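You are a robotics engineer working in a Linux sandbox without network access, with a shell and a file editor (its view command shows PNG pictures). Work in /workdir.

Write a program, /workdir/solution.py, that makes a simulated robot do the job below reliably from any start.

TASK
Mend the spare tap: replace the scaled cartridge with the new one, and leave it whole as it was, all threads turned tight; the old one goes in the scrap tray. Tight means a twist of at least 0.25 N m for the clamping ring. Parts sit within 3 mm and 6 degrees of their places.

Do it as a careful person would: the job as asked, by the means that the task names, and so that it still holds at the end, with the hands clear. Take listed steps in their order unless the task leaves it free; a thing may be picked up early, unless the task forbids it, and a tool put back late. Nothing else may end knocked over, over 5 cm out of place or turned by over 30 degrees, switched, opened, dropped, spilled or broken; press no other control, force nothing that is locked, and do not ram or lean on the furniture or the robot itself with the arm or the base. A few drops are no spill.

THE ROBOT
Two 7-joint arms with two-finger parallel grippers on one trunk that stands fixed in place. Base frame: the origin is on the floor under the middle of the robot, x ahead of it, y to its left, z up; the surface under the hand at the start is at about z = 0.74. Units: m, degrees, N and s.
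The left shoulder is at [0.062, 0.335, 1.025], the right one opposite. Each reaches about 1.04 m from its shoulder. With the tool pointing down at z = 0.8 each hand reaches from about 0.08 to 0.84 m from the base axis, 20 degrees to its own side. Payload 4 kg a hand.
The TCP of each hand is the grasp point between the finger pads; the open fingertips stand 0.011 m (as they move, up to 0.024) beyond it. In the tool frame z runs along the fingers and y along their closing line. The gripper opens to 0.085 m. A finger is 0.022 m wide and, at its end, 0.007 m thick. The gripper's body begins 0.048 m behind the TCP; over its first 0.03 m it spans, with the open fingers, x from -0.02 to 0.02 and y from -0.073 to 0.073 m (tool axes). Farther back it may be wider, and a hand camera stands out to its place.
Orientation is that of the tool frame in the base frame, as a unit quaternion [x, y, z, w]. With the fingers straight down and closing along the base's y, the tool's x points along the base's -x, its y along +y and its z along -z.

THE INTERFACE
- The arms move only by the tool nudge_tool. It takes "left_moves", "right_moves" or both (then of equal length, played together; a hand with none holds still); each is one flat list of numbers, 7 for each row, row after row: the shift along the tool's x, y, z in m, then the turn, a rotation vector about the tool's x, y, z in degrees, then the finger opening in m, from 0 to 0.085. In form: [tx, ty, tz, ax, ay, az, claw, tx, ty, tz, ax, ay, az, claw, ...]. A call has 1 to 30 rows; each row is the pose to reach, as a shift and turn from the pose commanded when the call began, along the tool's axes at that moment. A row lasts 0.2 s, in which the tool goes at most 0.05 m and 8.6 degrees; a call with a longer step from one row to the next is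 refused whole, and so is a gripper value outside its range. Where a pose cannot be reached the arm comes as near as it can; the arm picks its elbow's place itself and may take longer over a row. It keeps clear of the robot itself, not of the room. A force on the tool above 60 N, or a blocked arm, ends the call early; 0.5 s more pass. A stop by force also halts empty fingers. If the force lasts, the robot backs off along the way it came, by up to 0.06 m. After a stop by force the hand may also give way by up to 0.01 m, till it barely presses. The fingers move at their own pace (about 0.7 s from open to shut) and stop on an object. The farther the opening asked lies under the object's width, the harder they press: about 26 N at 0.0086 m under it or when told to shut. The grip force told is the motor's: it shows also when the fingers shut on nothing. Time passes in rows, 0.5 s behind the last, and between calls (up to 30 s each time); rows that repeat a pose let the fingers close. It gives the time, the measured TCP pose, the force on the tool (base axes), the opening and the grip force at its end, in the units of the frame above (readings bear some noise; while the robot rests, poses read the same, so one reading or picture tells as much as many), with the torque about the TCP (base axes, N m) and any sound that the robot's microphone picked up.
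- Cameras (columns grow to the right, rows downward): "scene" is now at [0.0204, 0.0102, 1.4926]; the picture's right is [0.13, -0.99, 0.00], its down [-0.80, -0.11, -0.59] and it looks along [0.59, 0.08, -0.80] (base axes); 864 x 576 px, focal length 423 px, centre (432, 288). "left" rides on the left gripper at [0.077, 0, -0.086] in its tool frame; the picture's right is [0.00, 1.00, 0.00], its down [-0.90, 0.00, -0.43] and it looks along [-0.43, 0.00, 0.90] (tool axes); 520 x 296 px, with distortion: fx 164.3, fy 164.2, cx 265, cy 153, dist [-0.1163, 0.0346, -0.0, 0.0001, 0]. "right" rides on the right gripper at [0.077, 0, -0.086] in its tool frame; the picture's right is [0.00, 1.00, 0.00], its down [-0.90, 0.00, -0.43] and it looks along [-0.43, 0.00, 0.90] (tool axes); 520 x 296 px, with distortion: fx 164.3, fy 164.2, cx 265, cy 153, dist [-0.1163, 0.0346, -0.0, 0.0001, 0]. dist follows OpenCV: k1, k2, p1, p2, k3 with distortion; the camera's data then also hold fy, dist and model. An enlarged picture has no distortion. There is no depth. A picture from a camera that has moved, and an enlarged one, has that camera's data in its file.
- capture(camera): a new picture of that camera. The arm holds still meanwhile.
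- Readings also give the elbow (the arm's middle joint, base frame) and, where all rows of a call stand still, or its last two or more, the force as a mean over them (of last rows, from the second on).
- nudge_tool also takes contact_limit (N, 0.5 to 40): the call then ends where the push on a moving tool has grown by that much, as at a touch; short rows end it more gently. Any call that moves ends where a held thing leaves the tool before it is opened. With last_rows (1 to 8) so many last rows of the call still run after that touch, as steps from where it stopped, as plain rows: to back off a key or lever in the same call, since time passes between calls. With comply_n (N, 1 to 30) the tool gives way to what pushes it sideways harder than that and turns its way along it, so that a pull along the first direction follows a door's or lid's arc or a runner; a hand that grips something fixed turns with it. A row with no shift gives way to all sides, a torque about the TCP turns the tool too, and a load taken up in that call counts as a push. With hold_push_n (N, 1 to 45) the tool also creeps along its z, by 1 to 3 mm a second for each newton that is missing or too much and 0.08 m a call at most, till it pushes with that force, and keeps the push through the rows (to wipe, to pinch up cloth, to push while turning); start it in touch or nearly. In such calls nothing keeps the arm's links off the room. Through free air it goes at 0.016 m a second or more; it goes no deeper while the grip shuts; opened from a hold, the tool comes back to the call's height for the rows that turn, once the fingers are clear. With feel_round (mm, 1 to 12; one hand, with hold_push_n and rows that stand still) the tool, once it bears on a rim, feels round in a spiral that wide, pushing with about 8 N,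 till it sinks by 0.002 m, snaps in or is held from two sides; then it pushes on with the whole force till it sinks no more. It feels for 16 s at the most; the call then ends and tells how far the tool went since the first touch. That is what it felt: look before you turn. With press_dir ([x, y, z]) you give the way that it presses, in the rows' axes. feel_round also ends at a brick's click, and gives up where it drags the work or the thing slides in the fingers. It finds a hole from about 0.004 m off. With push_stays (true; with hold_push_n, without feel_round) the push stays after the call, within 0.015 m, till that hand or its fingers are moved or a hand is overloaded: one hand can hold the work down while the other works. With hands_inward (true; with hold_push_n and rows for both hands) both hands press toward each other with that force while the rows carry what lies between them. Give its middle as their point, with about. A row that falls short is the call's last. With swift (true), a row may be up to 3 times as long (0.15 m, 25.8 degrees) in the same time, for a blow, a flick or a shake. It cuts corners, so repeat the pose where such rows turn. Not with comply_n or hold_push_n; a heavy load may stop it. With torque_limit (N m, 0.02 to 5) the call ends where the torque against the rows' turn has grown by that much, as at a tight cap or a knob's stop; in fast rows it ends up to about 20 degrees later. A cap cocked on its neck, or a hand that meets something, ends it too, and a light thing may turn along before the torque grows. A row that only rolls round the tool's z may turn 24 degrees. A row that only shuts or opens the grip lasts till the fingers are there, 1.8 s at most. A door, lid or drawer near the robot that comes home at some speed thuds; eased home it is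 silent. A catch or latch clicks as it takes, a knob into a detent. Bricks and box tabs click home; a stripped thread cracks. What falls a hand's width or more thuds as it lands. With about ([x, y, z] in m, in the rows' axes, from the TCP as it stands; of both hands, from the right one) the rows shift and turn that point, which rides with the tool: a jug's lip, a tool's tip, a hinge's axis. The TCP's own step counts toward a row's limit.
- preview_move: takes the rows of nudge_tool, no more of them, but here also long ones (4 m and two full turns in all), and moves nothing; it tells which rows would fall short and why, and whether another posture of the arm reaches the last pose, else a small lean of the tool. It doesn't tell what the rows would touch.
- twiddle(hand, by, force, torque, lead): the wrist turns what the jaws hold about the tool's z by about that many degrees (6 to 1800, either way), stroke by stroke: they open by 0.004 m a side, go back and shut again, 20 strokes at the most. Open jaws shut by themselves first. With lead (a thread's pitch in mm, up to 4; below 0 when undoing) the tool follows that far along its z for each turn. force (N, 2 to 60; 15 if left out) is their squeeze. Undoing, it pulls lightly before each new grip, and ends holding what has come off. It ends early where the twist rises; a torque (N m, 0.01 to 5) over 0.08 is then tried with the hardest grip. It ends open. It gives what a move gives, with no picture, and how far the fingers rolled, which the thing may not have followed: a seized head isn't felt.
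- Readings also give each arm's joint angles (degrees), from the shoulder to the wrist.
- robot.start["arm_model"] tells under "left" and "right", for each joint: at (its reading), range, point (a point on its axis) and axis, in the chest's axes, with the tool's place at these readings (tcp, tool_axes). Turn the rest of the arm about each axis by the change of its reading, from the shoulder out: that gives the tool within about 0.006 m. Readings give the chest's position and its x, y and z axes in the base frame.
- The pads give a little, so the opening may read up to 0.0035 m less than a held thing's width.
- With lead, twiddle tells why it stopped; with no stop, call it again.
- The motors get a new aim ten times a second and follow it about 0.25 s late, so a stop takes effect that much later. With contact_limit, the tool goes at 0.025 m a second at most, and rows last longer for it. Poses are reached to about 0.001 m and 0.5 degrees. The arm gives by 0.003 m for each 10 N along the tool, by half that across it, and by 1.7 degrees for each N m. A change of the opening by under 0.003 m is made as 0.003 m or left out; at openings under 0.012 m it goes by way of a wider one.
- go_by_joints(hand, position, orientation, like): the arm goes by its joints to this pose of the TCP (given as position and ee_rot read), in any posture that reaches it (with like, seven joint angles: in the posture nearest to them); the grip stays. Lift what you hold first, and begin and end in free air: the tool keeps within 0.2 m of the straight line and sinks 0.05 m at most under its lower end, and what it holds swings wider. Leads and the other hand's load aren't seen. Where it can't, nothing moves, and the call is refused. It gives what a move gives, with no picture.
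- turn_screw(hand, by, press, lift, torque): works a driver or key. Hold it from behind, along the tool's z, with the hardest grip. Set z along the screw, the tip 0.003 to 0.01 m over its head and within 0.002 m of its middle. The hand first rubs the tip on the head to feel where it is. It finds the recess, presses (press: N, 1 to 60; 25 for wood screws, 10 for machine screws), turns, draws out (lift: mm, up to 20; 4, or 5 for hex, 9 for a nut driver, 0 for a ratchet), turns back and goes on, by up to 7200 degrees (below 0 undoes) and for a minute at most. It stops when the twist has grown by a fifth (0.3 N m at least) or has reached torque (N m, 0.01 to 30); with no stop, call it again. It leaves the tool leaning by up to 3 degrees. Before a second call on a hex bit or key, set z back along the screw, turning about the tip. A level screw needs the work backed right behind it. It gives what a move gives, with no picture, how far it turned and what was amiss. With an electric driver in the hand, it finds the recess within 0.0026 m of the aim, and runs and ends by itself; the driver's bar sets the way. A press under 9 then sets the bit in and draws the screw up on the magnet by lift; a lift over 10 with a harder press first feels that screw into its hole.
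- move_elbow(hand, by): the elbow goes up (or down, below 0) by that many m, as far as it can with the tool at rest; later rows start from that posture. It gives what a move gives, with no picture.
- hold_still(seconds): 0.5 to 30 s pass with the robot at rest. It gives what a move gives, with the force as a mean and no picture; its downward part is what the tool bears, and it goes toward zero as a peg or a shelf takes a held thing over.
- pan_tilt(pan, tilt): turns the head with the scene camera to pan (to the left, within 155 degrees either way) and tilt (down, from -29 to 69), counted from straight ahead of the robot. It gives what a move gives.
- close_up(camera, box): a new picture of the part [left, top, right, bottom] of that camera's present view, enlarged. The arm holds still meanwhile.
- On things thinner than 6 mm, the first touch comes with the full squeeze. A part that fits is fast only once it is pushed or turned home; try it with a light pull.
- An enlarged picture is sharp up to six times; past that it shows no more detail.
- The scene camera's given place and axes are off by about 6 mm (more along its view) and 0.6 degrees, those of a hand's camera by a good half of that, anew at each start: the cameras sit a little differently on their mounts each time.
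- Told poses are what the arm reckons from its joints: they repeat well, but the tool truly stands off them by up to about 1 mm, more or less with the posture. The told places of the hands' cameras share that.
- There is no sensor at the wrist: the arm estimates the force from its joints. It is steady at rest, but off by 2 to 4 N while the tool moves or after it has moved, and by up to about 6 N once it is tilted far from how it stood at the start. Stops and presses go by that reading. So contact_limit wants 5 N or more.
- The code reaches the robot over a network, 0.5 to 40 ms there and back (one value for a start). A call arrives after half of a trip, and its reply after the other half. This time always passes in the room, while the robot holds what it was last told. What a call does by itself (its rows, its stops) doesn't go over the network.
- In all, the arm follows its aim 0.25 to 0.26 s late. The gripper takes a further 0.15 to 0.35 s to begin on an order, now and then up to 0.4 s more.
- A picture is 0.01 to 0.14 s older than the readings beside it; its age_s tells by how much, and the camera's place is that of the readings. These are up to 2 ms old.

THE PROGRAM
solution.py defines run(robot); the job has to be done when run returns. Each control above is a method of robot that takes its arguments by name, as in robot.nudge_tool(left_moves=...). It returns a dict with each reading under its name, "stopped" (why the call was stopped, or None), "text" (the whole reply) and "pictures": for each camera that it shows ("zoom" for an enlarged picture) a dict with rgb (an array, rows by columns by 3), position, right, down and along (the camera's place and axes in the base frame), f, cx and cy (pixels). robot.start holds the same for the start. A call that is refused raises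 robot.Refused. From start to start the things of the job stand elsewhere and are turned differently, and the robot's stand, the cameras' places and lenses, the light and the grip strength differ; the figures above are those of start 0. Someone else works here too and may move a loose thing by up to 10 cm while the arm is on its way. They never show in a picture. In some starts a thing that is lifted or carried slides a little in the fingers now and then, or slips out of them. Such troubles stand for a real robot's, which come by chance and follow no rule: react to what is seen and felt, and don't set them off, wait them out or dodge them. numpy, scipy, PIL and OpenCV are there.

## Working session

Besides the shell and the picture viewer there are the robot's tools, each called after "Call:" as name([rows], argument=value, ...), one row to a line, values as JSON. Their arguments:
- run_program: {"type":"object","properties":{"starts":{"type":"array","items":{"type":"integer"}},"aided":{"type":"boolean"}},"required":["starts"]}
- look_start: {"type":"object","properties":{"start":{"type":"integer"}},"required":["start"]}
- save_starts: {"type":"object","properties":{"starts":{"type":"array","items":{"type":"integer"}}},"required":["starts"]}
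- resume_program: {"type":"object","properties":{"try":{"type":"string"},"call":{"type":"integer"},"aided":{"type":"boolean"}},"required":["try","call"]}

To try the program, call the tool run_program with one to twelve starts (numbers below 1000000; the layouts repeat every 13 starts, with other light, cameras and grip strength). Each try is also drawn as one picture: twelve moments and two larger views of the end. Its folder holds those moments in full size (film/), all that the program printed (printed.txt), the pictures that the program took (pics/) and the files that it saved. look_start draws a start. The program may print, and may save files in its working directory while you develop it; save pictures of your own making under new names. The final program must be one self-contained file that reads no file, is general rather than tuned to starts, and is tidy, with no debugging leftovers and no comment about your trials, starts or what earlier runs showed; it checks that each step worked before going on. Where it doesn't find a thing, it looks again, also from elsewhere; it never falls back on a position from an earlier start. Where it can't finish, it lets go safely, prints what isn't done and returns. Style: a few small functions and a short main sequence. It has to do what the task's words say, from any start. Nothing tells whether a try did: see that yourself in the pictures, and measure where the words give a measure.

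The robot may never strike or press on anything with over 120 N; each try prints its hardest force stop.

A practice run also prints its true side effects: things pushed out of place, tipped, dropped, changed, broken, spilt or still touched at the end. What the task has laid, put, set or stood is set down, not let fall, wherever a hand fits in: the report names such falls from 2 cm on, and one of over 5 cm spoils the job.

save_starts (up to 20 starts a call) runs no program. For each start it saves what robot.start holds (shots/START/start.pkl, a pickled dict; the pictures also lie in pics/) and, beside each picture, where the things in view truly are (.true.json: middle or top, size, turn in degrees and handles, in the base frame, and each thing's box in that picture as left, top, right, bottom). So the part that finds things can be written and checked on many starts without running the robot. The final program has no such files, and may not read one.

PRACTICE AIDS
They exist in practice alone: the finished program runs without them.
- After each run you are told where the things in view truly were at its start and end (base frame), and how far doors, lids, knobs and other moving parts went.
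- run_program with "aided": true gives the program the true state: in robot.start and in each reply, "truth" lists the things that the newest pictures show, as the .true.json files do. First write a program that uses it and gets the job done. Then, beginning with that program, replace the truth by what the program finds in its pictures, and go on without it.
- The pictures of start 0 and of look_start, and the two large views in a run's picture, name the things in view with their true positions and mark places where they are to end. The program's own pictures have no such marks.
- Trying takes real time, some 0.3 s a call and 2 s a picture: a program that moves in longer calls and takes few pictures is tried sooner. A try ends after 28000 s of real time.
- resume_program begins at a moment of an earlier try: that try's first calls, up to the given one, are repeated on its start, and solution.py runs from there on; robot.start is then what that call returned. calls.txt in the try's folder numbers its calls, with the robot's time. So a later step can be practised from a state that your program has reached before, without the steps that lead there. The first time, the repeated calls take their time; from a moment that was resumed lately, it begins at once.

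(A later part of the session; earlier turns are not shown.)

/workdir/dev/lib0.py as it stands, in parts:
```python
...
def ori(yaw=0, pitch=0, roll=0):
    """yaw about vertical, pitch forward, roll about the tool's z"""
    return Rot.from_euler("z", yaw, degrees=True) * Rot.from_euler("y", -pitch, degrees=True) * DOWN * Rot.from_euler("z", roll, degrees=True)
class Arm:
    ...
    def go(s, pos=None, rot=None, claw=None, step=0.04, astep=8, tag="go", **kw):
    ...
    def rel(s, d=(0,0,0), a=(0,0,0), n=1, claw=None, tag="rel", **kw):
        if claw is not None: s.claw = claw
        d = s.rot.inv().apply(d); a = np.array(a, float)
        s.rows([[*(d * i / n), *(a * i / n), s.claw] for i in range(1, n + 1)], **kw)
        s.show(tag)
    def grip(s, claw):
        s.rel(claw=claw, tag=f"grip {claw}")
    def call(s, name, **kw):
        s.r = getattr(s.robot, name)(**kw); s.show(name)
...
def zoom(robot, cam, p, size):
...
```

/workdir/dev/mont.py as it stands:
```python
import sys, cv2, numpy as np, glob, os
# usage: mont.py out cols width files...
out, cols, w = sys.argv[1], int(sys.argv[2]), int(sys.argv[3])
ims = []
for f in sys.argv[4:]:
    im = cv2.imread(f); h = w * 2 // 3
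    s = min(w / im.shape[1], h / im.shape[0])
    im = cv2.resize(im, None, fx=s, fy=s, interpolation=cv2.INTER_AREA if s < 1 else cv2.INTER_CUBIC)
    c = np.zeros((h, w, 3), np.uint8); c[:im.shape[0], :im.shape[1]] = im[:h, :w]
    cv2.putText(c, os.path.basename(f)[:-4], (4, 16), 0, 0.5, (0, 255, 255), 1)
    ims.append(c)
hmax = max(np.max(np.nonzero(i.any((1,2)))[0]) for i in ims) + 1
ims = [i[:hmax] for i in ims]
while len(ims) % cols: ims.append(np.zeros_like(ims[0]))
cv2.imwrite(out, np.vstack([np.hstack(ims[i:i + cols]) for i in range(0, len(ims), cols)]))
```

View /tmp/a.png

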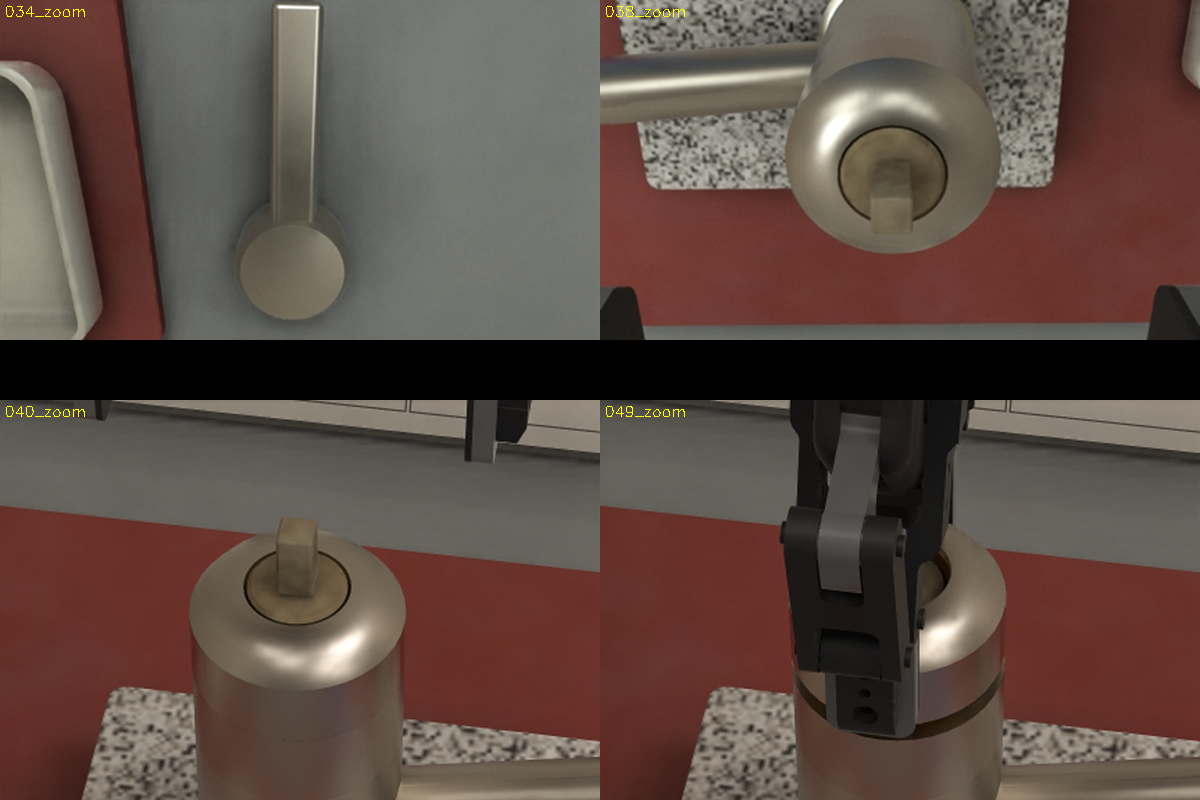

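```bash
cd /workdir; cat > dev/step.py <<'EOF'
def run(robot):
    T = np.array([0.593, 0.11, 0])
    L = Arm(robot, "left")
    L.go(T + [0, 0, 0.95])
    P = np.array([0.42, 0.15, 0])
    L.go(P + [0, 0, 0.95])
    L.go(P + [0, 0, 0.775])
    L.rel([0, 0, -0.03], n=10, contact_limit=6)
    L.grip(0.075)
    L.go(P + [0, 0, 0.83])
    z = zoom(robot, "left", P + [0, 0, 0.75], 0.08)
    L.go(P + [0, 0, 0.96], claw=0.085)
    L.go(T + [0, 0, 0.94], ori(0))
    z = zoom(robot, "left", T + [0, 0, 0.88], 0.07)
    z = zoom(robot, "scene", T + [0, 0, 0.88], 0.10)
    L.go(T + [0, 0, 0.94], ori(90))
    L.go(T + [0, 0, 0.889], ori(90), claw=0.06)
    L.grip(0.0)
    for i in range(3):
        L.rel(a=[0, 0, -30], n=5)
    z = zoom(robot, "left", T + [0, 0, 0.88], 0.07)
    for i in range(3):
        L.call("twiddle", hand="left", by=-360, lead=-1.5, force=25)
        z = zoom(robot, "left", T + [0, 0, 0.88], 0.07)
EOF
cat dev/lib0.py dev/step.py > solution.py; sed -i 's/ stop={r\[.stopped.\]}//' dev/lib0.py; cat dev/lib0.py dev/step.py > solution.py
```

```text
(no output)
```

Call:
resume_program(try="004_start10", call=40, aided=true)

```text
start 10: the program ran to its end; ended at 112 s after 31 calls; force stops 0; side effects: tap shroud is still touched; picture: runs/005_start10/film.png
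truly, at the start (base frame, m): new cartridge middle [0.491, 0.001, 0.783], turned -35.0 degrees; domed shroud middle [0.593, 0.11, 0.878], turned 0.0 degrees; mixer lever middle [0.593, 0.077, 0.905], turned 0.0 degrees; tap scrap top [0.558, 0.28, 0.752], turned -90.0 degrees
truly, at the end (base frame, m): new cartridge middle [0.491, 0.001, 0.783], turned -35.0 degrees; clamping ring middle [0.593, 0.11, 0.874], turned 0.0 degrees; domed shroud middle [0.593, 0.11, 0.884], turned -100.0 degrees; mixer lever middle [0.421, 0.268, 0.753], turned 0.0 degrees; scaled cartridge middle [0.593, 0.109, 0.875], turned 0.0 degrees; tap scrap top [0.558, 0.28, 0.752], turned -90.0 degrees; spare tap middle [0.593, 0.076, 0.812], turned 0.0 degrees; red work board middle [0.613, 0.085, 0.744], turned -90.0 degrees; scrap tray middle [0.558, 0.28, 0.76], turned -90.0 degrees; spare tap leaflet middle [0.898, 0.16, 0.873], turned -90.0 degrees
1  1. ] T=[-0.03  0.15  0.21] w=0.0532 g=42.3 q7=-3.7 []
   truth new cartridge [0.491, 0.001, 0.783] [0.035, 0.038, 0.071] -35.0 0 [0.748, 0.819]
   truth clamping ring [0.593, 0.11, 0.874] [0.047, 0.047, 0.015] 0.0 0 [0.866, 0.881]
   truth domed shroud [0.593, 0.11, 0.879] [0.053, 0.053, 0.027] 88.0 0 [0.865, 0.892]
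   truth mixer lever [0.421, 0.268, 0.753] [0.044, 0.11, 0.026] 0.0 0 [0.74, 0.766]
   truth scaled cartridge [0.593, 0.109, 0.875] [0.035, 0.038, 0.071] 0.0 0 [0.84, 0.911]
[twiddle] t=74.4 p=[0.5931 0.1099 0.8946] rv=[ -0.2   0.1 -10. ] F=[ 1.2 -0.3 -3.1] T=[0.08 0.2  0.16] w=0.0532 g=42.4 q7=-159.6 ['fingers rolled: -170.0', 'strokes: 2', 'stopped: it has come off its thread and is still held']
   truth new cartridge [0.491, 0.001, 0.783] [0.035, 0.038, 0.071] -35.0 0 [0.748, 0.819]
   truth clamping ring [0.593, 0.11, 0.874] [0.047, 0.047, 0.015] 0.0 0 [0.866, 0.881]
   truth domed shroud [0.593, 0.111, 0.884] [0.053, 0.053, 0.027] -102.0 0 [0.87, 0.898]
   truth mixer lever [0.421, 0.268, 0.753] [0.044, 0.11, 0.026] 0.0 0 [0.74, 0.766]
   truth scaled cartridge [0.593, 0.109, 0.875] [0.035, 0.038, 0.071] 0.0 0 [0.84, 0.911]
[twiddle] t=93.7 p=[0.5926 0.1098 0.8996] rv=[ -0.2   0.3 -10.2] F=[-0.6 -0.1 -1.2] T=[-0.05 -0.04  0.14] w=0.0528 g=42.3 q7=-162.6 ['fingers rolled: -180.0', 'strokes: 2', 'stopped: it has come off its thread and is still held']
   truth new cartridge [0.491, 0.001, 0.783] [0.035, 0.038, 0.071] -35.0 0 [0.748, 0.819]
   truth clamping ring [0.593, 0.11, 0.874] [0.047, 0.047, 0.015] 0.0 0 [0.866, 0.881]
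   truth domed shroud [0.593, 0.11, 0.883] [0.053, 0.053, 0.027] 80.0 1 [0.87, 0.897]
   truth mixer lever [0.421, 0.268, 0.753] [0.044, 0.11, 0.026] 0.0 0 [0.74, 0.766]
   truth scaled cartridge [0.593, 0.109, 0.875] [0.035, 0.038, 0.071] 0.0 0 [0.84, 0.911]
[twiddle] t=112.3 p=[0.5928 0.1098 0.9048] rv=[ -0.3   0.  -10.3] F=[-0.4  0.3 -1.3] T=[-0.14 -0.08  0.17] w=0.0528 g=42.2 q7=-164.9 ['fingers rolled: -180.0', 'strokes: 2', 'stopped: it has come off its thread and is still held']
   truth new cartridge [0.491, 0.001, 0.783] [0.035, 0.038, 0.071] -35.0 0 [0.748, 0.819]
   truth clamping ring [0.593, 0.11, 0.874] [0.047, 0.047, 0.015] 0.0 0 [0.866, 0.881]
   truth domed shroud [0.593, 0.11, 0.884] [0.053, 0.053, 0.027] -100.0 0 [0.871, 0.898]
   truth mixer lever [0.421, 0.268, 0.753] [0.044, 0.11, 0.026] 0.0 0 [0.74, 0.766]
   truth scaled cartridge [0.593, 0.109, 0.875] [0.035, 0.038, 0.071] 0.0 0 [0.84, 0.911]
```

```bash
cd /workdir; d=$(ls -d runs/* | tail -1); grep -v -E "truth (new|mixer|domed)" $d/printed.txt; tail -12 $d/calls.txt; python3 dev/mont.py /tmp/a.png 3 520 $d/pics/*zoom.png
```

```text
[go] t=43.0 p=[0.5928 0.1104 0.9495] rv=[ 0.3 -0.3 89.9] F=[0.6 0.8 0.5] T=[-0.13  0.14  0.17] w=0.0 g=32.6 q7=73.8 ['stopped in row 2 (left hand): the held thing left the tool; the commanded pose is now the measured one']
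[go] t=44.7 p=[0.4194 0.1495 0.9497] rv=[ 0.1 -0.3 89.9] F=[ 1.8 -0.8 -1.6] T=[0.14 0.39 0.2 ] w=0.0 g=34.3 q7=67.8 []
[go] t=46.2 p=[0.4204 0.1505 0.775 ] rv=[ 0.4 -0.3 89.8] F=[1.6 1.2 0.6] T=[-0.22  0.27  0.31] w=0.0 g=34.8 q7=74.2 []
[rel] t=48.0 p=[0.4203 0.1513 0.764 ] rv=[ 0.3 -0.3 89.9] F=[1.  1.6 1.5] T=[-0.12  0.18  0.09] w=0.0 g=34.8 q7=74.4 ["stopped in row 6 (left hand): the force on the tool changed by as much as was asked; the commanded pose now lies on the row's line, as far along as the tool got"]
[grip 0.075] t=49.5 p=[0.4202 0.1512 0.7638] rv=[ 0.1 -0.4 89.9] F=[0.4 0.8 0.3] T=[0.01 0.23 0.22] w=0.0752 g=0.0 q7=74.3 []
[go] t=50.4 p=[0.4203 0.1498 0.8303] rv=[ 0.  -0.3 89.8] F=[ 1.5  0.7 -1.9] T=[-0.11  0.29  0.19] w=0.0752 g=0.0 q7=71.6 []
   truth scaled cartridge [0.593, 0.109, 0.875] [0.035, 0.038, 0.071] 0.0 0 [0.84, 0.911]
[go] t=51.7 p=[0.4206 0.1493 0.9601] rv=[ 0.1 -0.3 90. ] F=[-0.8  0.3 -0.8] T=[-0.05 -0.03  0.17] w=0.0851 g=0.1 q7=68.2 []
[go] t=54.6 p=[0.5932 0.1105 0.9395] rv=[ 0.1  0.  -0.1] F=[ 0.7  0.5 -0.1] T=[-0.06  0.22  0.15] w=0.0851 g=0.1 q7=154.6 []
   truth clamping ring [0.593, 0.11, 0.874] [0.047, 0.047, 0.015] 0.0 0 [0.866, 0.881]
   truth scaled cartridge [0.593, 0.109, 0.875] [0.035, 0.038, 0.071] 0.0 0 [0.84, 0.911]
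   truth clamping ring [0.593, 0.11, 0.874] [0.047, 0.047, 0.015] 0.0 0 [0.866, 0.881]
   truth scaled cartridge [0.593, 0.109, 0.875] [0.035, 0.038, 0.071] 0.0 0 [0.84, 0.911]
[go] t=57.7 p=[0.5929 0.1095 0.9393] rv=[-0.  -0.  90.2] F=[ 1.   0.6 -0.5] T=[-0.05  0.14  0.17] w=0.0851 g=0.0 q7=73.8 []
[go] t=59.1 p=[0.5925 0.11   0.8892] rv=[ 0.3  0.1 89.7] F=[ 0.3  0.3 -1. ] T=[-0.06  0.08  0.08] w=0.06 g=0.1 q7=75.4 []
[grip 0.0] t=60.8 p=[0.5926 0.11   0.8895] rv=[ 0.3  0.1 89.7] F=[ 0.4  0.3 -1. ] T=[-0.06  0.08  0.09] w=0.0532 g=42.1 q7=75.4 []
[rel] t=62.3 p=[0.5925 0.11   0.8895] rv=[  0.3   0.3 119.7] F=[ 0.6 -1.2  0.1] T=[0.26 0.17 0.26] w=0.0532 g=42.0 q7=48.9 []
[rel] t=63.8 p=[0.5924 0.11   0.8895] rv=[  0.3  -0.2 149.7] F=[-0.8  1.1  0.4] T=[-0.24 -0.13  0.16] w=0.0532 g=42.0 q7=23.0 []
[rel] t=65.3 p=[0.5926 0.1097 0.8895] rv=[  0.4   0.4 179.8] F=[ 0.7 -0.1  1. ] T=[-0.03  0.15  0.21] w=0.0532 g=42.3 q7=-3.7 []
   truth clamping ring [0.593, 0.11, 0.874] [0.047, 0.047, 0.015] 0.0 0 [0.866, 0.881]
   truth scaled cartridge [0.593, 0.109, 0.875] [0.035, 0.038, 0.071] 0.0 0 [0.84, 0.911]
[twiddle] t=74.4 p=[0.5931 0.1099 0.8946] rv=[ -0.2   0.1 -10. ] F=[ 1.2 -0.3 -3.1] T=[0.08 0.2  0.16] w=0.0532 g=42.4 q7=-159.6 ['fingers rolled: -170.0', 'strokes: 2', 'stopped: it has come off its thread and is still held']
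   truth clamping ring [0.593, 0.11, 0.874] [0.047, 0.047, 0.015] 0.0 0 [0.866, 0.881]
   truth scaled cartridge [0.593, 0.109, 0.875] [0.035, 0.038, 0.071] 0.0 0 [0.84, 0.911]
[twiddle] t=93.7 p=[0.5926 0.1098 0.8996] rv=[ -0.2   0.3 -10.2] F=[-0.6 -0.1 -1.2] T=[-0.05 -0.04  0.14] w=0.0528 g=42.3 q7=-162.6 ['fingers rolled: -180.0', 'strokes: 2', 'stopped: it has come off its thread and is still held']
   truth clamping ring [0.593, 0.11, 0.874] [0.047, 0.047, 0.015] 0.0 0 [0.866, 0.881]
   truth scaled cartridge [0.593, 0.109, 0.875] [0.035, 0.038, 0.071] 0.0 0 [0.84, 0.911]
[twiddle] t=112.3 p=[0.5928 0.1098 0.9048] rv=[ -0.3   0.  -10.3] F=[-0.4  0.3 -1.3] T=[-0.14 -0.08  0.17] w=0.0528 g=42.2 q7=-164.9 ['fingers rolled: -180.0', 'strokes: 2', 'stopped: it has come off its thread and is still held']
   truth clamping ring [0.593, 0.11, 0.874] [0.047, 0.047, 0.015] 0.0 0 [0.866, 0.881]
   truth scaled cartridge [0.593, 0.109, 0.875] [0.035, 0.038, 0.071] 0.0 0 [0.84, 0.911]
60 65.3 s nudge_tool
61 65.3 s capture
62 65.3 s close_up
63 74.4 s twiddle
64 74.4 s capture
65 74.4 s close_up
66 93.7 s twiddle
67 93.7 s capture
68 93.7 s close_up
69 112.3 s twiddle
70 112.3 s capture
71 112.4 s close_up
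```

View /tmp/a.png

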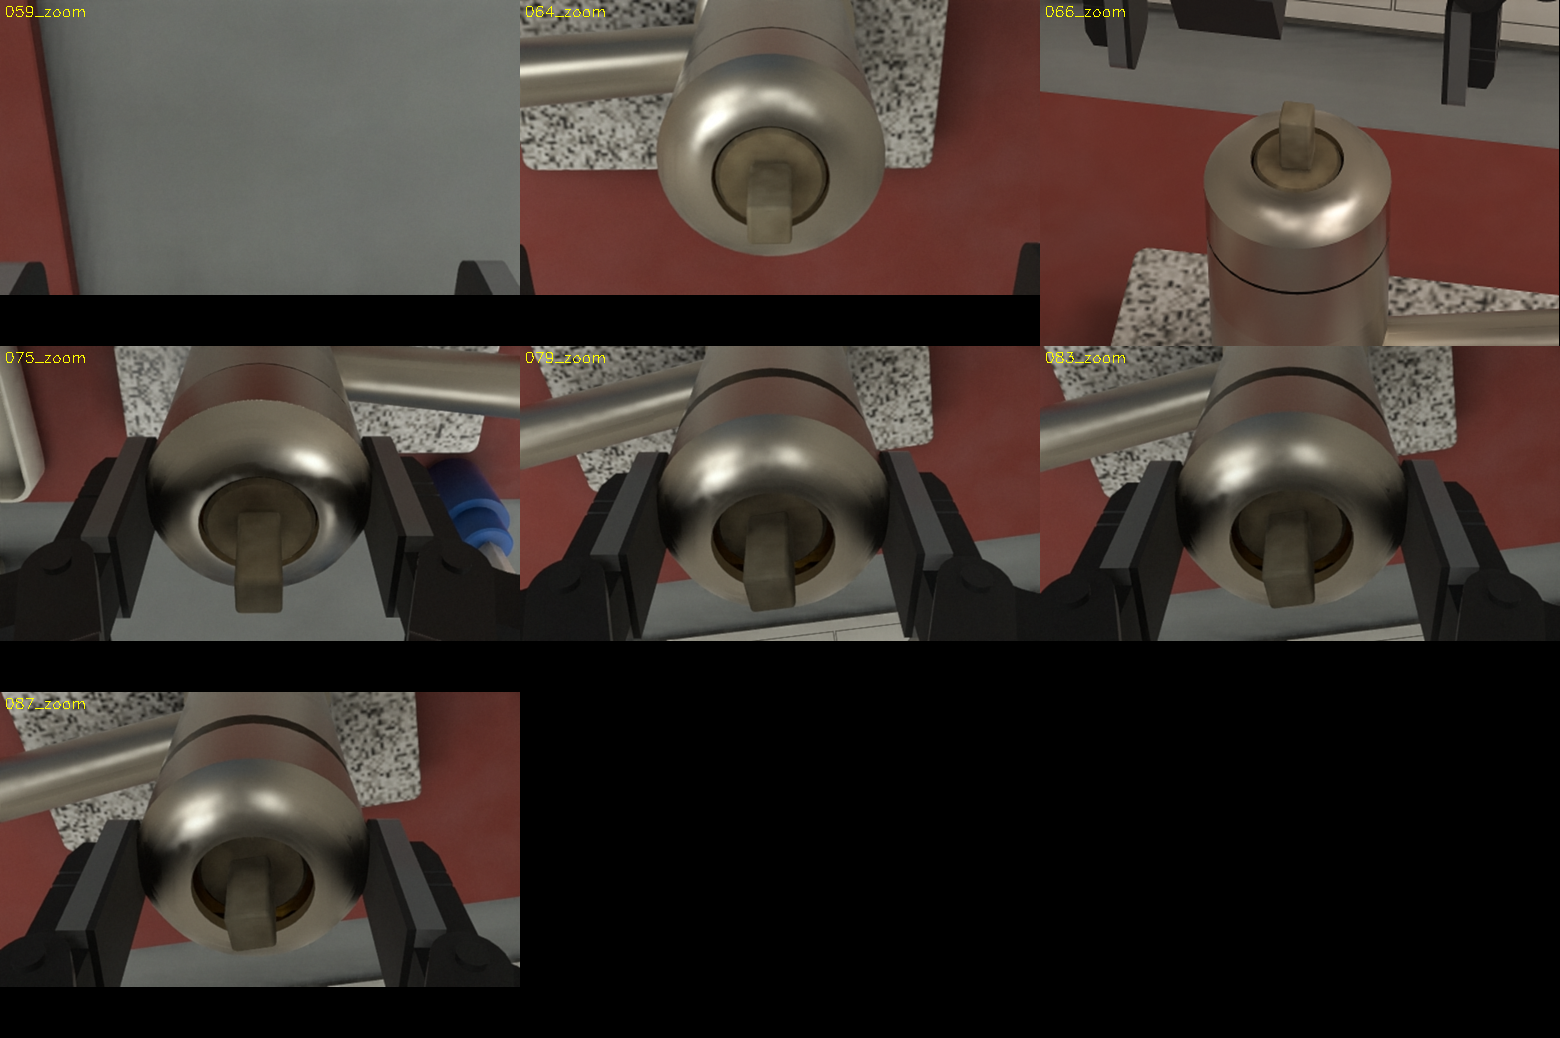

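```bash
cd /workdir; cat > dev/step.py <<'EOF'
def run(robot):
    T = np.array([0.593, 0.11, 0])
    L = Arm(robot, "left")
    for z in np.arange(0.898, 0.95, 0.006):
        L.go(T + [0, 0, z])
        zoom(robot, "scene", T + [0, 0, 0.9], 0.12)
EOF
cat dev/lib0.py dev/step.py > solution.py
```

```text
(no output)
```

Call:
resume_program(try="004_start10", call=40, aided=true)

```text
start 10: the program ran to its end; ended at 48 s after 27 calls; force stops 0; side effects: tap shroud is still touched; picture: runs/006_start10/film.png
truly, at the start (base frame, m): new cartridge middle [0.491, 0.001, 0.783], turned -35.0 degrees; domed shroud middle [0.593, 0.11, 0.878], turned 0.0 degrees; mixer lever middle [0.593, 0.077, 0.905], turned 0.0 degrees; tap scrap top [0.558, 0.28, 0.752], turned -90.0 degrees
truly, at the end (base frame, m): new cartridge middle [0.491, 0.001, 0.783], turned -35.0 degrees; clamping ring middle [0.593, 0.11, 0.874], turned 0.0 degrees; domed shroud middle [0.593, 0.109, 0.927], turned 0.0 degrees; mixer lever middle [0.421, 0.268, 0.753], turned 0.0 degrees; scaled cartridge middle [0.593, 0.109, 0.875], turned 0.0 degrees; tap scrap top [0.558, 0.28, 0.752], turned -90.0 degrees; spare tap middle [0.593, 0.076, 0.812], turned 0.0 degrees; red work board middle [0.613, 0.085, 0.744], turned -90.0 degrees; scrap tray middle [0.558, 0.28, 0.76], turned -90.0 degrees; spare tap leaflet middle [0.898, 0.16, 0.873], turned -90.0 degrees
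 truth domed shroud [0.592, 0.11, 0.903] [0.053, 0.053, 0.027] 0.0 0 [0.889, 0.917]
   truth mixer lever [0.421, 0.268, 0.753] [0.044, 0.11, 0.026] 0.0 0 [0.74, 0.766]
   truth scaled cartridge [0.593, 0.109, 0.875] [0.035, 0.038, 0.071] 0.0 0 [0.84, 0.911]
[go] t=46.1 p=[0.5931 0.1108 0.9282] rv=[ 0.  0. 90.] F=[ 2.   1.3 -2.6] T=[-0.27  0.35  0.19] w=0.0528 g=42.8 q7=74.3 []
   truth new cartridge [0.491, 0.001, 0.783] [0.035, 0.038, 0.071] -35.0 0 [0.748, 0.819]
   truth clamping ring [0.593, 0.11, 0.874] [0.047, 0.047, 0.015] 0.0 0 [0.866, 0.881]
   truth domed shroud [0.594, 0.11, 0.91] [0.053, 0.053, 0.027] 0.0 0 [0.896, 0.923]
   truth mixer lever [0.421, 0.268, 0.753] [0.044, 0.11, 0.026] 0.0 0 [0.74, 0.766]
   truth scaled cartridge [0.593, 0.109, 0.875] [0.035, 0.038, 0.071] 0.0 0 [0.84, 0.911]
[go] t=46.8 p=[0.5926 0.1088 0.9343] rv=[-0.1 -0.1 90. ] F=[ 1.6  1.3 -1.9] T=[-0.19  0.17  0.25] w=0.0528 g=42.7 q7=74.0 []
   truth new cartridge [0.491, 0.001, 0.783] [0.035, 0.038, 0.071] -35.0 0 [0.748, 0.819]
   truth clamping ring [0.593, 0.11, 0.874] [0.047, 0.047, 0.015] 0.0 0 [0.866, 0.881]
   truth domed shroud [0.593, 0.108, 0.916] [0.053, 0.053, 0.027] 0.0 0 [0.902, 0.93]
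   truth mixer lever [0.421, 0.268, 0.753] [0.044, 0.11, 0.026] 0.0 0 [0.74, 0.766]
   truth scaled cartridge [0.593, 0.109, 0.875] [0.035, 0.038, 0.071] 0.0 0 [0.84, 0.911]
[go] t=47.6 p=[0.5931 0.1108 0.9401] rv=[ 0.  0. 90.] F=[ 1.  -0.2 -2. ] T=[-0.05  0.05  0.14] w=0.0528 g=42.3 q7=74.1 []
   truth new cartridge [0.491, 0.001, 0.783] [0.035, 0.038, 0.071] -35.0 0 [0.748, 0.819]
   truth clamping ring [0.593, 0.11, 0.874] [0.047, 0.047, 0.015] 0.0 0 [0.866, 0.881]
   truth domed shroud [0.593, 0.11, 0.921] [0.053, 0.053, 0.027] 0.0 0 [0.908, 0.935]
   truth mixer lever [0.421, 0.268, 0.753] [0.044, 0.11, 0.026] 0.0 0 [0.74, 0.766]
   truth scaled cartridge [0.593, 0.109, 0.875] [0.035, 0.038, 0.071] 0.0 0 [0.84, 0.911]
[go] t=48.3 p=[0.5931 0.1098 0.9459] rv=[-0.1 -0.1 90. ] F=[ 0.9  1.  -2.9] T=[-0.16  0.27  0.23] w=0.0528 g=43.0 q7=73.9 []
   truth new cartridge [0.491, 0.001, 0.783] [0.035, 0.038, 0.071] -35.0 0 [0.748, 0.819]
   truth clamping ring [0.593, 0.11, 0.874] [0.047, 0.047, 0.015] 0.0 0 [0.866, 0.881]
   truth domed shroud [0.593, 0.109, 0.927] [0.053, 0.053, 0.027] 0.0 0 [0.914, 0.941]
   truth mixer lever [0.421, 0.268, 0.753] [0.044, 0.11, 0.026] 0.0 0 [0.74, 0.766]
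   truth scaled cartridge [0.593, 0.109, 0.875] [0.035, 0.038, 0.071] 0.0 0 [0.84, 0.911]
```

```bash
cd /workdir; d=$(ls -d runs/* | tail -1); grep -v -E "truth (new|mixer|clamp|scaled)" $d/printed.txt
```

```text
[go] t=42.2 p=[0.5932 0.1103 0.8974] rv=[ 0.  0. 90.] F=[ 1.4 -0.2 -1.9] T=[0.04 0.21 0.17] w=0.0532 g=0.0 q7=74.9 []
   truth domed shroud [0.594, 0.11, 0.879] [0.053, 0.053, 0.027] 0.0 0 [0.865, 0.893]
[go] t=43.0 p=[0.5931 0.1105 0.9042] rv=[-0.1 -0.1 90. ] F=[ 1.1  1.6 -2.2] T=[-0.29  0.27  0.07] w=0.0528 g=42.3 q7=74.8 []
   truth domed shroud [0.593, 0.11, 0.886] [0.053, 0.053, 0.027] 0.0 0 [0.872, 0.899]
[go] t=43.8 p=[0.5929 0.1102 0.9101] rv=[ 0.  0. 90.] F=[ 0.8  0.8 -2.3] T=[-0.25  0.19  0.13] w=0.0528 g=43.0 q7=74.6 []
   truth domed shroud [0.593, 0.11, 0.892] [0.053, 0.053, 0.027] 0.0 0 [0.878, 0.905]
[go] t=44.5 p=[0.5933 0.1093 0.9159] rv=[-0.1 -0.1 90. ] F=[ 0.9  0.  -2.8] T=[0.02 0.23 0.21] w=0.0528 g=42.5 q7=74.5 []
   truth domed shroud [0.594, 0.109, 0.897] [0.053, 0.053, 0.027] 0.0 0 [0.884, 0.911]
[go] t=45.3 p=[0.5925 0.1099 0.9215] rv=[ 0.   0.  89.8] F=[ 1.7  0.3 -3.2] T=[-0.01  0.3   0.02] w=0.0528 g=43.1 q7=74.4 []
   truth domed shroud [0.592, 0.11, 0.903] [0.053, 0.053, 0.027] 0.0 0 [0.889, 0.917]
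[go] t=46.1 p=[0.5931 0.1108 0.9282] rv=[ 0.  0. 90.] F=[ 2.   1.3 -2.6] T=[-0.27  0.35  0.19] w=0.0528 g=42.8 q7=74.3 []
   truth domed shroud [0.594, 0.11, 0.91] [0.053, 0.053, 0.027] 0.0 0 [0.896, 0.923]
[go] t=46.8 p=[0.5926 0.1088 0.9343] rv=[-0.1 -0.1 90. ] F=[ 1.6  1.3 -1.9] T=[-0.19  0.17  0.25] w=0.0528 g=42.7 q7=74.0 []
   truth domed shroud [0.593, 0.108, 0.916] [0.053, 0.053, 0.027] 0.0 0 [0.902, 0.93]
[go] t=47.6 p=[0.5931 0.1108 0.9401] rv=[ 0.  0. 90.] F=[ 1.  -0.2 -2. ] T=[-0.05  0.05  0.14] w=0.0528 g=42.3 q7=74.1 []
   truth domed shroud [0.593, 0.11, 0.921] [0.053, 0.053, 0.027] 0.0 0 [0.908, 0.935]
[go] t=48.3 p=[0.5931 0.1098 0.9459] rv=[-0.1 -0.1 90. ] F=[ 0.9  1.  -2.9] T=[-0.16  0.27  0.23] w=0.0528 g=43.0 q7=73.9 []
   truth domed shroud [0.593, 0.109, 0.927] [0.053, 0.053, 0.027] 0.0 0 [0.914, 0.941]
```

```bash
cd /workdir; tail -4 runs/006_start10/calls.txt; cat > dev/step.py <<'EOF'
def run(robot):
    T = np.array([0.593, 0.11, 0])
    L = Arm(robot, "left")
    P = np.array([0.42, 0.15, 0])
    L.go(P + [0, 0, 0.95])
    L.go(P + [0, 0, 0.785])
    L.rel([0, 0, -0.03], n=10, contact_limit=6)
    L.grip(0.075)
    L.go(P + [0, 0, 0.83])
    z = zoom(robot, "left", P + [0, 0, 0.75], 0.08)
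    L.go(P + [0, 0, 0.96], claw=0.085)
    L.go(T + [0, 0, 0.94], ori(0))
    z = zoom(robot, "left", T + [0, 0, 0.88], 0.07)
    z = zoom(robot, "scene", T + [0, 0, 0.88], 0.10)
    L.go(T + [0, 0, 0.889], ori(0), claw=0.06)
    L.grip(0.0)
    for i in range(3):
        L.rel(a=[0, 0, -10], n=5)
    z = zoom(robot, "left", T + [0, 0, 0.88], 0.07)
    for i in range(6):
        L.call("twiddle", hand="left", by=-360, lead=-1.5, force=25)
        z = zoom(robot, "left", T + [0, 0, 0.88], 0.07)
        if "come off" in L.r["text"]: break
EOF
cat dev/lib0.py dev/step.py > solution.py
```

```text
64 47.6 s close_up
65 48.3 s nudge_tool
66 48.3 s capture
67 48.4 s close_up
```

Call:
resume_program(try="006_start10", call=65, aided=true)

```text
start 10: the program ran to its end; ended at 342 s after 38 calls; force stops 0; side effects: none; picture: runs/007_start10/film.png
truly, at the start (base frame, m): new cartridge middle [0.491, 0.001, 0.783], turned -35.0 degrees; domed shroud middle [0.593, 0.11, 0.878], turned 0.0 degrees; mixer lever middle [0.593, 0.077, 0.905], turned 0.0 degrees; tap scrap top [0.558, 0.28, 0.752], turned -90.0 degrees
truly, at the end (base frame, m): new cartridge middle [0.491, 0.001, 0.783], turned -35.0 degrees; clamping ring middle [0.593, 0.11, 0.878], turned 33.0 degrees; domed shroud middle [0.42, 0.15, 0.753], turned 0.0 degrees; mixer lever middle [0.421, 0.268, 0.753], turned 0.0 degrees; scaled cartridge middle [0.593, 0.109, 0.875], turned 1.0 degrees; tap scrap top [0.558, 0.28, 0.752], turned -90.0 degrees; spare tap middle [0.593, 0.076, 0.812], turned 1.0 degrees; red work board middle [0.613, 0.085, 0.744], turned -90.0 degrees; scrap tray middle [0.558, 0.28, 0.76], turned -90.0 degrees; spare tap leaflet middle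 [0.898, 0.16, 0.873], turned -90.0 degrees

[twiddle] t=182.6 p=[0.593  0.1098 0.8938] rv=[  -0.9   -0.6 -149.7] F=[2.  0.5 1.3] T=[-0.14  0.39  0.19] w=0.0703 g=0.0 q7=-45.2 ['fingers rolled: -360.0', 'strokes: 4']
   truth new cartridge [0.491, 0.001, 0.783] [0.035, 0.038, 0.071] -35.0 0 [0.748, 0.819]
   truth clamping ring [0.593, 0.11, 0.878] [0.047, 0.047, 0.015] 30.0 0 [0.871, 0.886]
   truth domed shroud [0.42, 0.15, 0.753] [0.053, 0.053, 0.027] 0.0 0 [0.74, 0.767]
   truth mixer lever [0.421, 0.268, 0.753] [0.044, 0.11, 0.026] 0.0 0 [0.74, 0.766]
   truth scaled cartridge [0.593, 0.109, 0.875] [0.035, 0.038, 0.071] 0.0 0 [0.84, 0.911]
[twiddle] t=245.5 p=[0.5932 0.1088 0.8961] rv=[ -1.1  -0.1 -72.2] F=[ 0.2 -0.2  0.8] T=[0.07 0.22 0.16] w=0.0699 g=0.0 q7=-115.4 ['fingers rolled: -204.0', 'strokes: 8', 'stopped: it turns too hard, or the strokes slip, at about 0.85 N m']
   truth new cartridge [0.491, 0.001, 0.783] [0.035, 0.038, 0.071] -35.0 0 [0.748, 0.819]
   truth clamping ring [0.593, 0.11, 0.878] [0.047, 0.047, 0.015] 33.0 0 [0.871, 0.886]
   truth domed shroud [0.42, 0.15, 0.753] [0.053, 0.053, 0.027] 0.0 0 [0.74, 0.767]
   truth mixer lever [0.421, 0.268, 0.753] [0.044, 0.11, 0.026] 0.0 0 [0.74, 0.766]
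   truth scaled cartridge [0.593, 0.109, 0.875] [0.035, 0.038, 0.071] 0.0 0 [0.84, 0.911]
[twiddle] t=293.3 p=[0.5932 0.1075 0.8986] rv=[ -0.7  -0.4 -76.2] F=[ 0.   0.4 -0.7] T=[-0.07  0.    0.22] w=0.0707 g=0.0 q7=-112.7 ['fingers rolled: -360.0', 'strokes: 4']
   truth new cartridge [0.491, 0.001, 0.783] [0.035, 0.038, 0.071] -35.0 0 [0.748, 0.819]
   truth clamping ring [0.593, 0.11, 0.878] [0.047, 0.047, 0.015] 33.0 0 [0.871, 0.886]
   truth domed shroud [0.42, 0.15, 0.753] [0.053, 0.053, 0.027] 0.0 0 [0.74, 0.767]
   truth mixer lever [0.421, 0.268, 0.753] [0.044, 0.11, 0.026] 0.0 0 [0.74, 0.766]
   truth scaled cartridge [0.593, 0.109, 0.875] [0.035, 0.038, 0.071] 0.0 0 [0.84, 0.911]
[twiddle] t=341.6 p=[0.5923 0.1101 0.9008] rv=[ -0.5  -0.9 -78.9] F=[ 0.2 -0.7 -0.3] T=[0.04 0.13 0.11] w=0.0703 g=0.0 q7=-110.4 ['fingers rolled: -360.0', 'strokes: 4']
   truth new cartridge [0.491, 0.001, 0.783] [0.035, 0.038, 0.071] -35.0 0 [0.748, 0.819]
   truth clamping ring [0.593, 0.11, 0.878] [0.047, 0.047, 0.015] 33.0 0 [0.871, 0.886]
   truth domed shroud [0.42, 0.15, 0.753] [0.053, 0.053, 0.027] 0.0 0 [0.74, 0.767]
   truth mixer lever [0.421, 0.268, 0.753] [0.044, 0.11, 0.026] 0.0 0 [0.74, 0.766]
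   truth scaled cartridge [0.593, 0.109, 0.875] [0.035, 0.038, 0.071] 1.0 0 [0.84, 0.911]
```

```bash
cd /workdir; d=$(ls -d runs/* | tail -1); grep -v -E "truth (new|mixer|domed|scaled)" $d/printed.txt; tail -12 $d/calls.txt; python3 dev/mont.py /tmp/a.png 3 520 $d/pics/*zoom.png
```

```text
[go] t=50.0 p=[0.4198 0.1503 0.9502] rv=[-0.1 -0.1 89.8] F=[ 1.6  0.2 -1.3] T=[0.01 0.17 0.11] w=0.0528 g=42.7 q7=69.0 []
[go] t=51.5 p=[0.42   0.1506 0.7851] rv=[-0.1 -0.1 90. ] F=[-1.   1.  -0.1] T=[-0.19 -0.03  0.17] w=0.0528 g=42.3 q7=74.6 []
[rel] t=53.4 p=[0.4198 0.1512 0.7721] rv=[-0.1 -0.1 90. ] F=[0.5 0.2 1. ] T=[0.01 0.09 0.2 ] w=0.0528 g=43.0 q7=74.8 ["stopped in row 7 (left hand): the force on the tool changed by as much as was asked; the commanded pose now lies on the row's line, as far along as the tool got"]
[grip 0.075] t=54.5 p=[0.42   0.1499 0.7722] rv=[-0.1 -0.1 90. ] F=[0.5 0.7 0.6] T=[-0.09  0.11  0.2 ] w=0.0752 g=0.1 q7=74.7 []
[go] t=55.4 p=[0.42   0.1509 0.8306] rv=[-0.3 -0.1 90. ] F=[-0.3 -0.3 -3.7] T=[ 0.01 -0.05  0.13] w=0.0752 g=0.0 q7=72.4 []
   truth clamping ring [0.593, 0.11, 0.874] [0.047, 0.047, 0.015] 0.0 0 [0.866, 0.881]
[go] t=56.9 p=[0.4206 0.1496 0.9595] rv=[ 0.  0. 90.] F=[0.4 0.8 0.3] T=[-0.02  0.25  0.21] w=0.0851 g=0.2 q7=68.9 []
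[go] t=59.8 p=[0.5932 0.1097 0.9398] rv=[ 0.2  0.2 -0.2] F=[-1.1  0.2 -1.7] T=[ 0.   -0.15  0.25] w=0.0851 g=0.1 q7=155.0 []
   truth clamping ring [0.593, 0.11, 0.874] [0.047, 0.047, 0.015] 0.0 0 [0.866, 0.881]
   truth clamping ring [0.593, 0.11, 0.874] [0.047, 0.047, 0.015] 0.0 0 [0.866, 0.881]
[go] t=61.3 p=[0.5932 0.1093 0.8892] rv=[-0.1 -0.3  0.5] F=[-1.5 -0.6  0.1] T=[ 0.16 -0.14  0.28] w=0.06 g=0.1 q7=154.0 []
[grip 0.0] t=62.9 p=[0.5932 0.1095 0.8895] rv=[-0.1 -0.3  0.5] F=[-1.9 -0.4  3.3] T=[ 0.29 -0.01  0.33] w=0.0471 g=41.7 q7=154.0 []
[rel] t=64.4 p=[0.5932 0.1095 0.8895] rv=[ 0.  -0.3 10.3] F=[-1.5  1.2  2.9] T=[-0.22 -0.07  0.2 ] w=0.0471 g=42.2 q7=145.1 []
[rel] t=65.9 p=[0.5932 0.1096 0.8895] rv=[ 0.1 -0.3 19.9] F=[-2.  1.  4.] T=[-0.14 -0.27  0.23] w=0.0471 g=42.4 q7=136.5 []
[rel] t=67.4 p=[0.5932 0.1096 0.8895] rv=[ 0.1 -0.3 30.3] F=[0.1 1.7 3.9] T=[-0.31  0.23  0.11] w=0.0471 g=41.9 q7=127.4 []
   truth clamping ring [0.593, 0.11, 0.874] [0.047, 0.047, 0.015] 30.0 0 [0.866, 0.881]
[twiddle] t=95.8 p=[0.593  0.1092 0.8906] rv=[  -1.1    0.3 -149.7] F=[-2.   0.9 -0.9] T=[-0.11 -0.27  0.19] w=0.0703 g=0.0 q7=-37.0 ['fingers rolled: -360.0', 'strokes: 3']
   truth clamping ring [0.593, 0.11, 0.875] [0.047, 0.047, 0.015] 30.0 0 [0.868, 0.883]
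[twiddle] t=138.2 p=[0.593  0.1094 0.892 ] rv=[  -1.1   -0.6 -149.7] F=[ 0.7 -0.4 -0.3] T=[-0.06  0.21  0.26] w=0.0703 g=0.1 q7=-42.3 ['fingers rolled: -360.0', 'strokes: 4']
   truth clamping ring [0.593, 0.11, 0.877] [0.047, 0.047, 0.015] 30.0 0 [0.869, 0.884]
[twiddle] t=182.6 p=[0.593  0.1098 0.8938] rv=[  -0.9   -0.6 -149.7] F=[2.  0.5 1.3] T=[-0.14  0.39  0.19] w=0.0703 g=0.0 q7=-45.2 ['fingers rolled: -360.0', 'strokes: 4']
   truth clamping ring [0.593, 0.11, 0.878] [0.047, 0.047, 0.015] 30.0 0 [0.871, 0.886]
[twiddle] t=245.5 p=[0.5932 0.1088 0.8961] rv=[ -1.1  -0.1 -72.2] F=[ 0.2 -0.2  0.8] T=[0.07 0.22 0.16] w=0.0699 g=0.0 q7=-115.4 ['fingers rolled: -204.0', 'strokes: 8', 'stopped: it turns too hard, or the strokes slip, at about 0.85 N m']
   truth clamping ring [0.593, 0.11, 0.878] [0.047, 0.047, 0.015] 33.0 0 [0.871, 0.886]
[twiddle] t=293.3 p=[0.5932 0.1075 0.8986] rv=[ -0.7  -0.4 -76.2] F=[ 0.   0.4 -0.7] T=[-0.07  0.    0.22] w=0.0707 g=0.0 q7=-112.7 ['fingers rolled: -360.0', 'strokes: 4']
   truth clamping ring [0.593, 0.11, 0.878] [0.047, 0.047, 0.015] 33.0 0 [0.871, 0.886]
[twiddle] t=341.6 p=[0.5923 0.1101 0.9008] rv=[ -0.5  -0.9 -78.9] F=[ 0.2 -0.7 -0.3] T=[0.04 0.13 0.11] w=0.0703 g=0.0 q7=-110.4 ['fingers rolled: -360.0', 'strokes: 4']
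   truth clamping ring [0.593, 0.11, 0.878] [0.047, 0.047, 0.015] 33.0 0 [0.871, 0.886]
92 182.6 s twiddle
93 182.6 s capture
94 182.6 s close_up
95 245.5 s twiddle
96 245.5 s capture
97 245.5 s close_up
98 293.3 s twiddle
99 293.3 s capture
100 293.4 s close_up
101 341.6 s twiddle
102 341.6 s capture
103 341.6 s close_up
```

View /tmp/a.png

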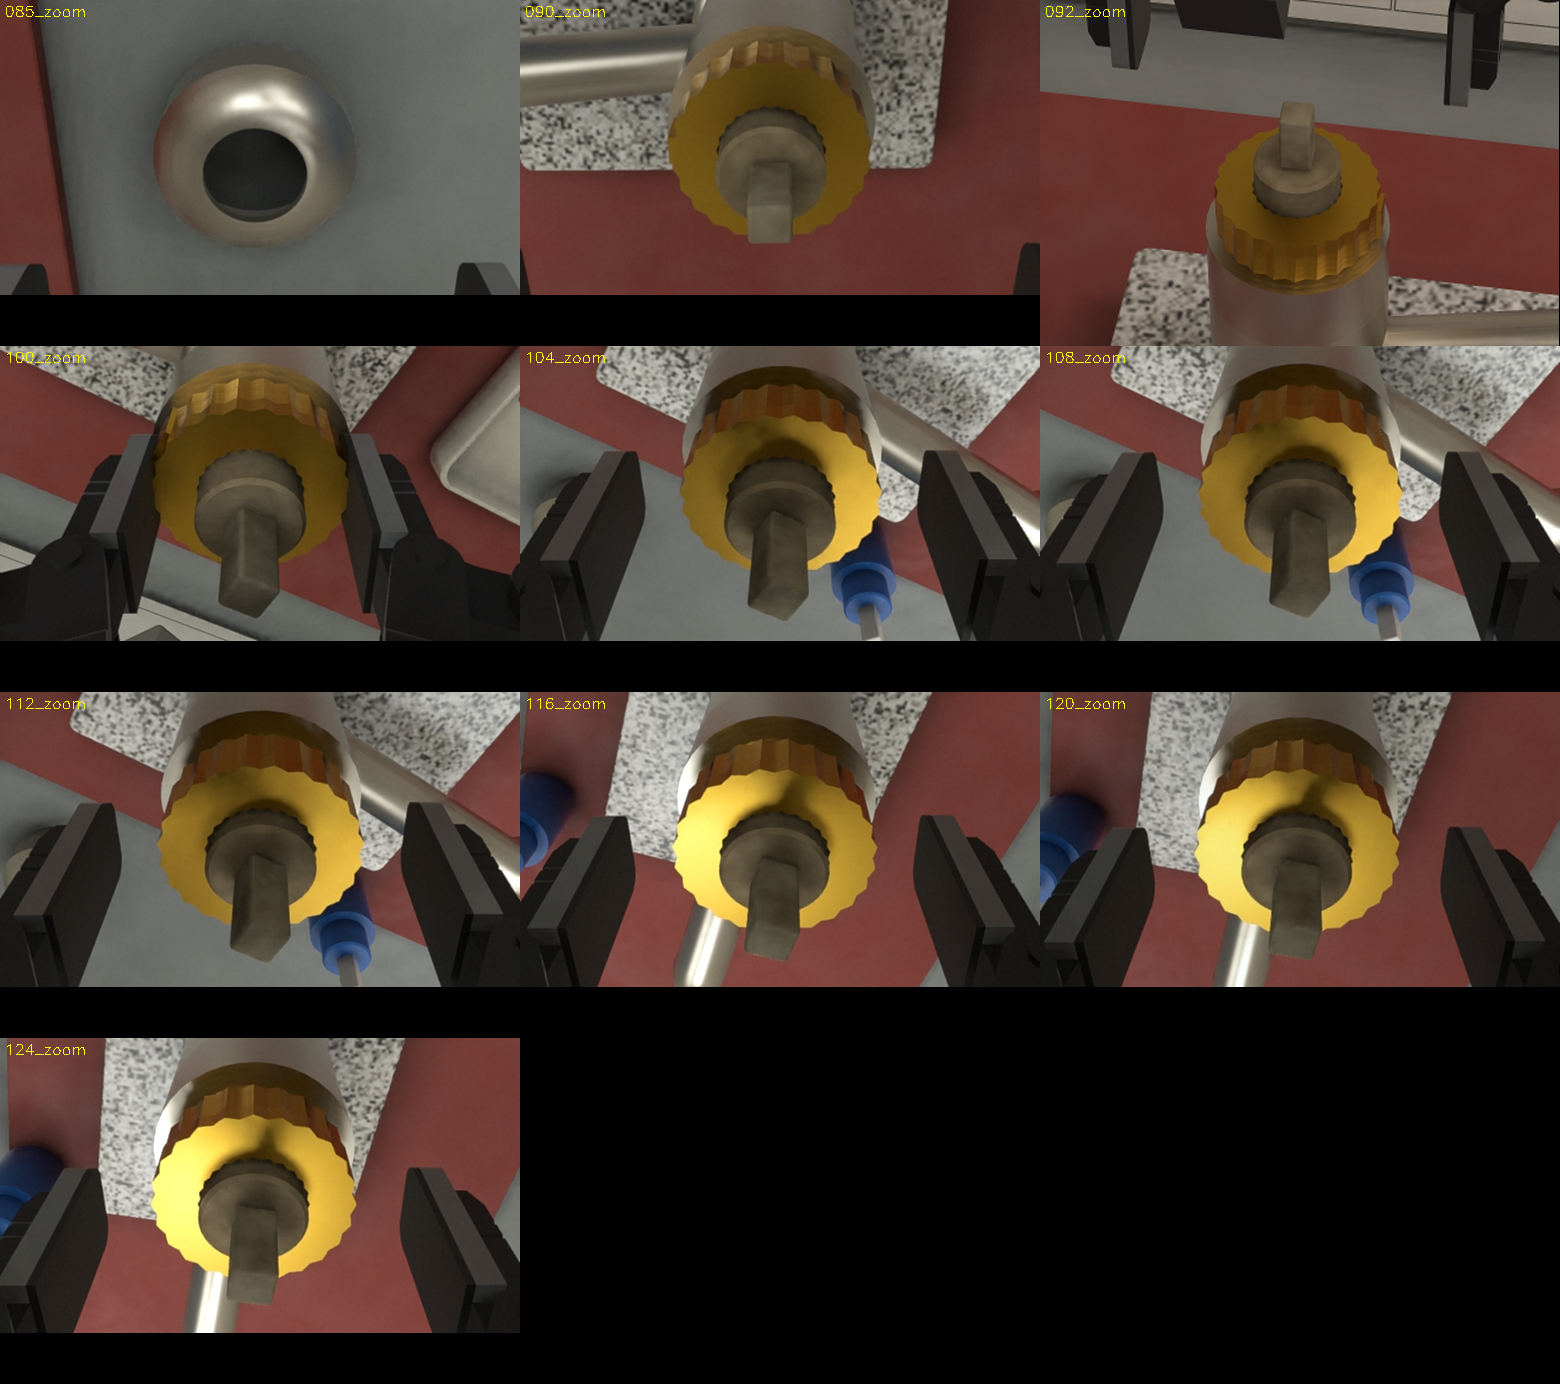

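```bash
cd /workdir; cat > dev/step.py <<'EOF'
def run(robot):
    T = np.array([0.593, 0.11, 0])
    L = Arm(robot, "left")
    L.go(T + [0, 0, 0.896], ori(-150), claw=0.06)
    L.go(T + [0, 0, 0.896], ori(-60), claw=0.06)
    L.go(T + [0, 0, 0.896], ori(0), claw=0.06)
    L.grip(0.0)
    for i in range(4):
        L.rel([0, 0, 0.001])
    zoom(robot, "scene", T + [0, 0, 0.88], 0.08)
    if L.pos[2] < 0.898:
      L.go(T + [0, 0, 0.897], ori(0))
      for i in range(12):
        L.go(T + [0, 0, 0.898], ori(20 * i + 20), astep=5)
        if i % 3 == 2: zoom(robot, "scene", T + [0, 0, 0.88], 0.08)
EOF
cat dev/lib0.py dev/step.py > solution.py
```

```text
(no output)
```

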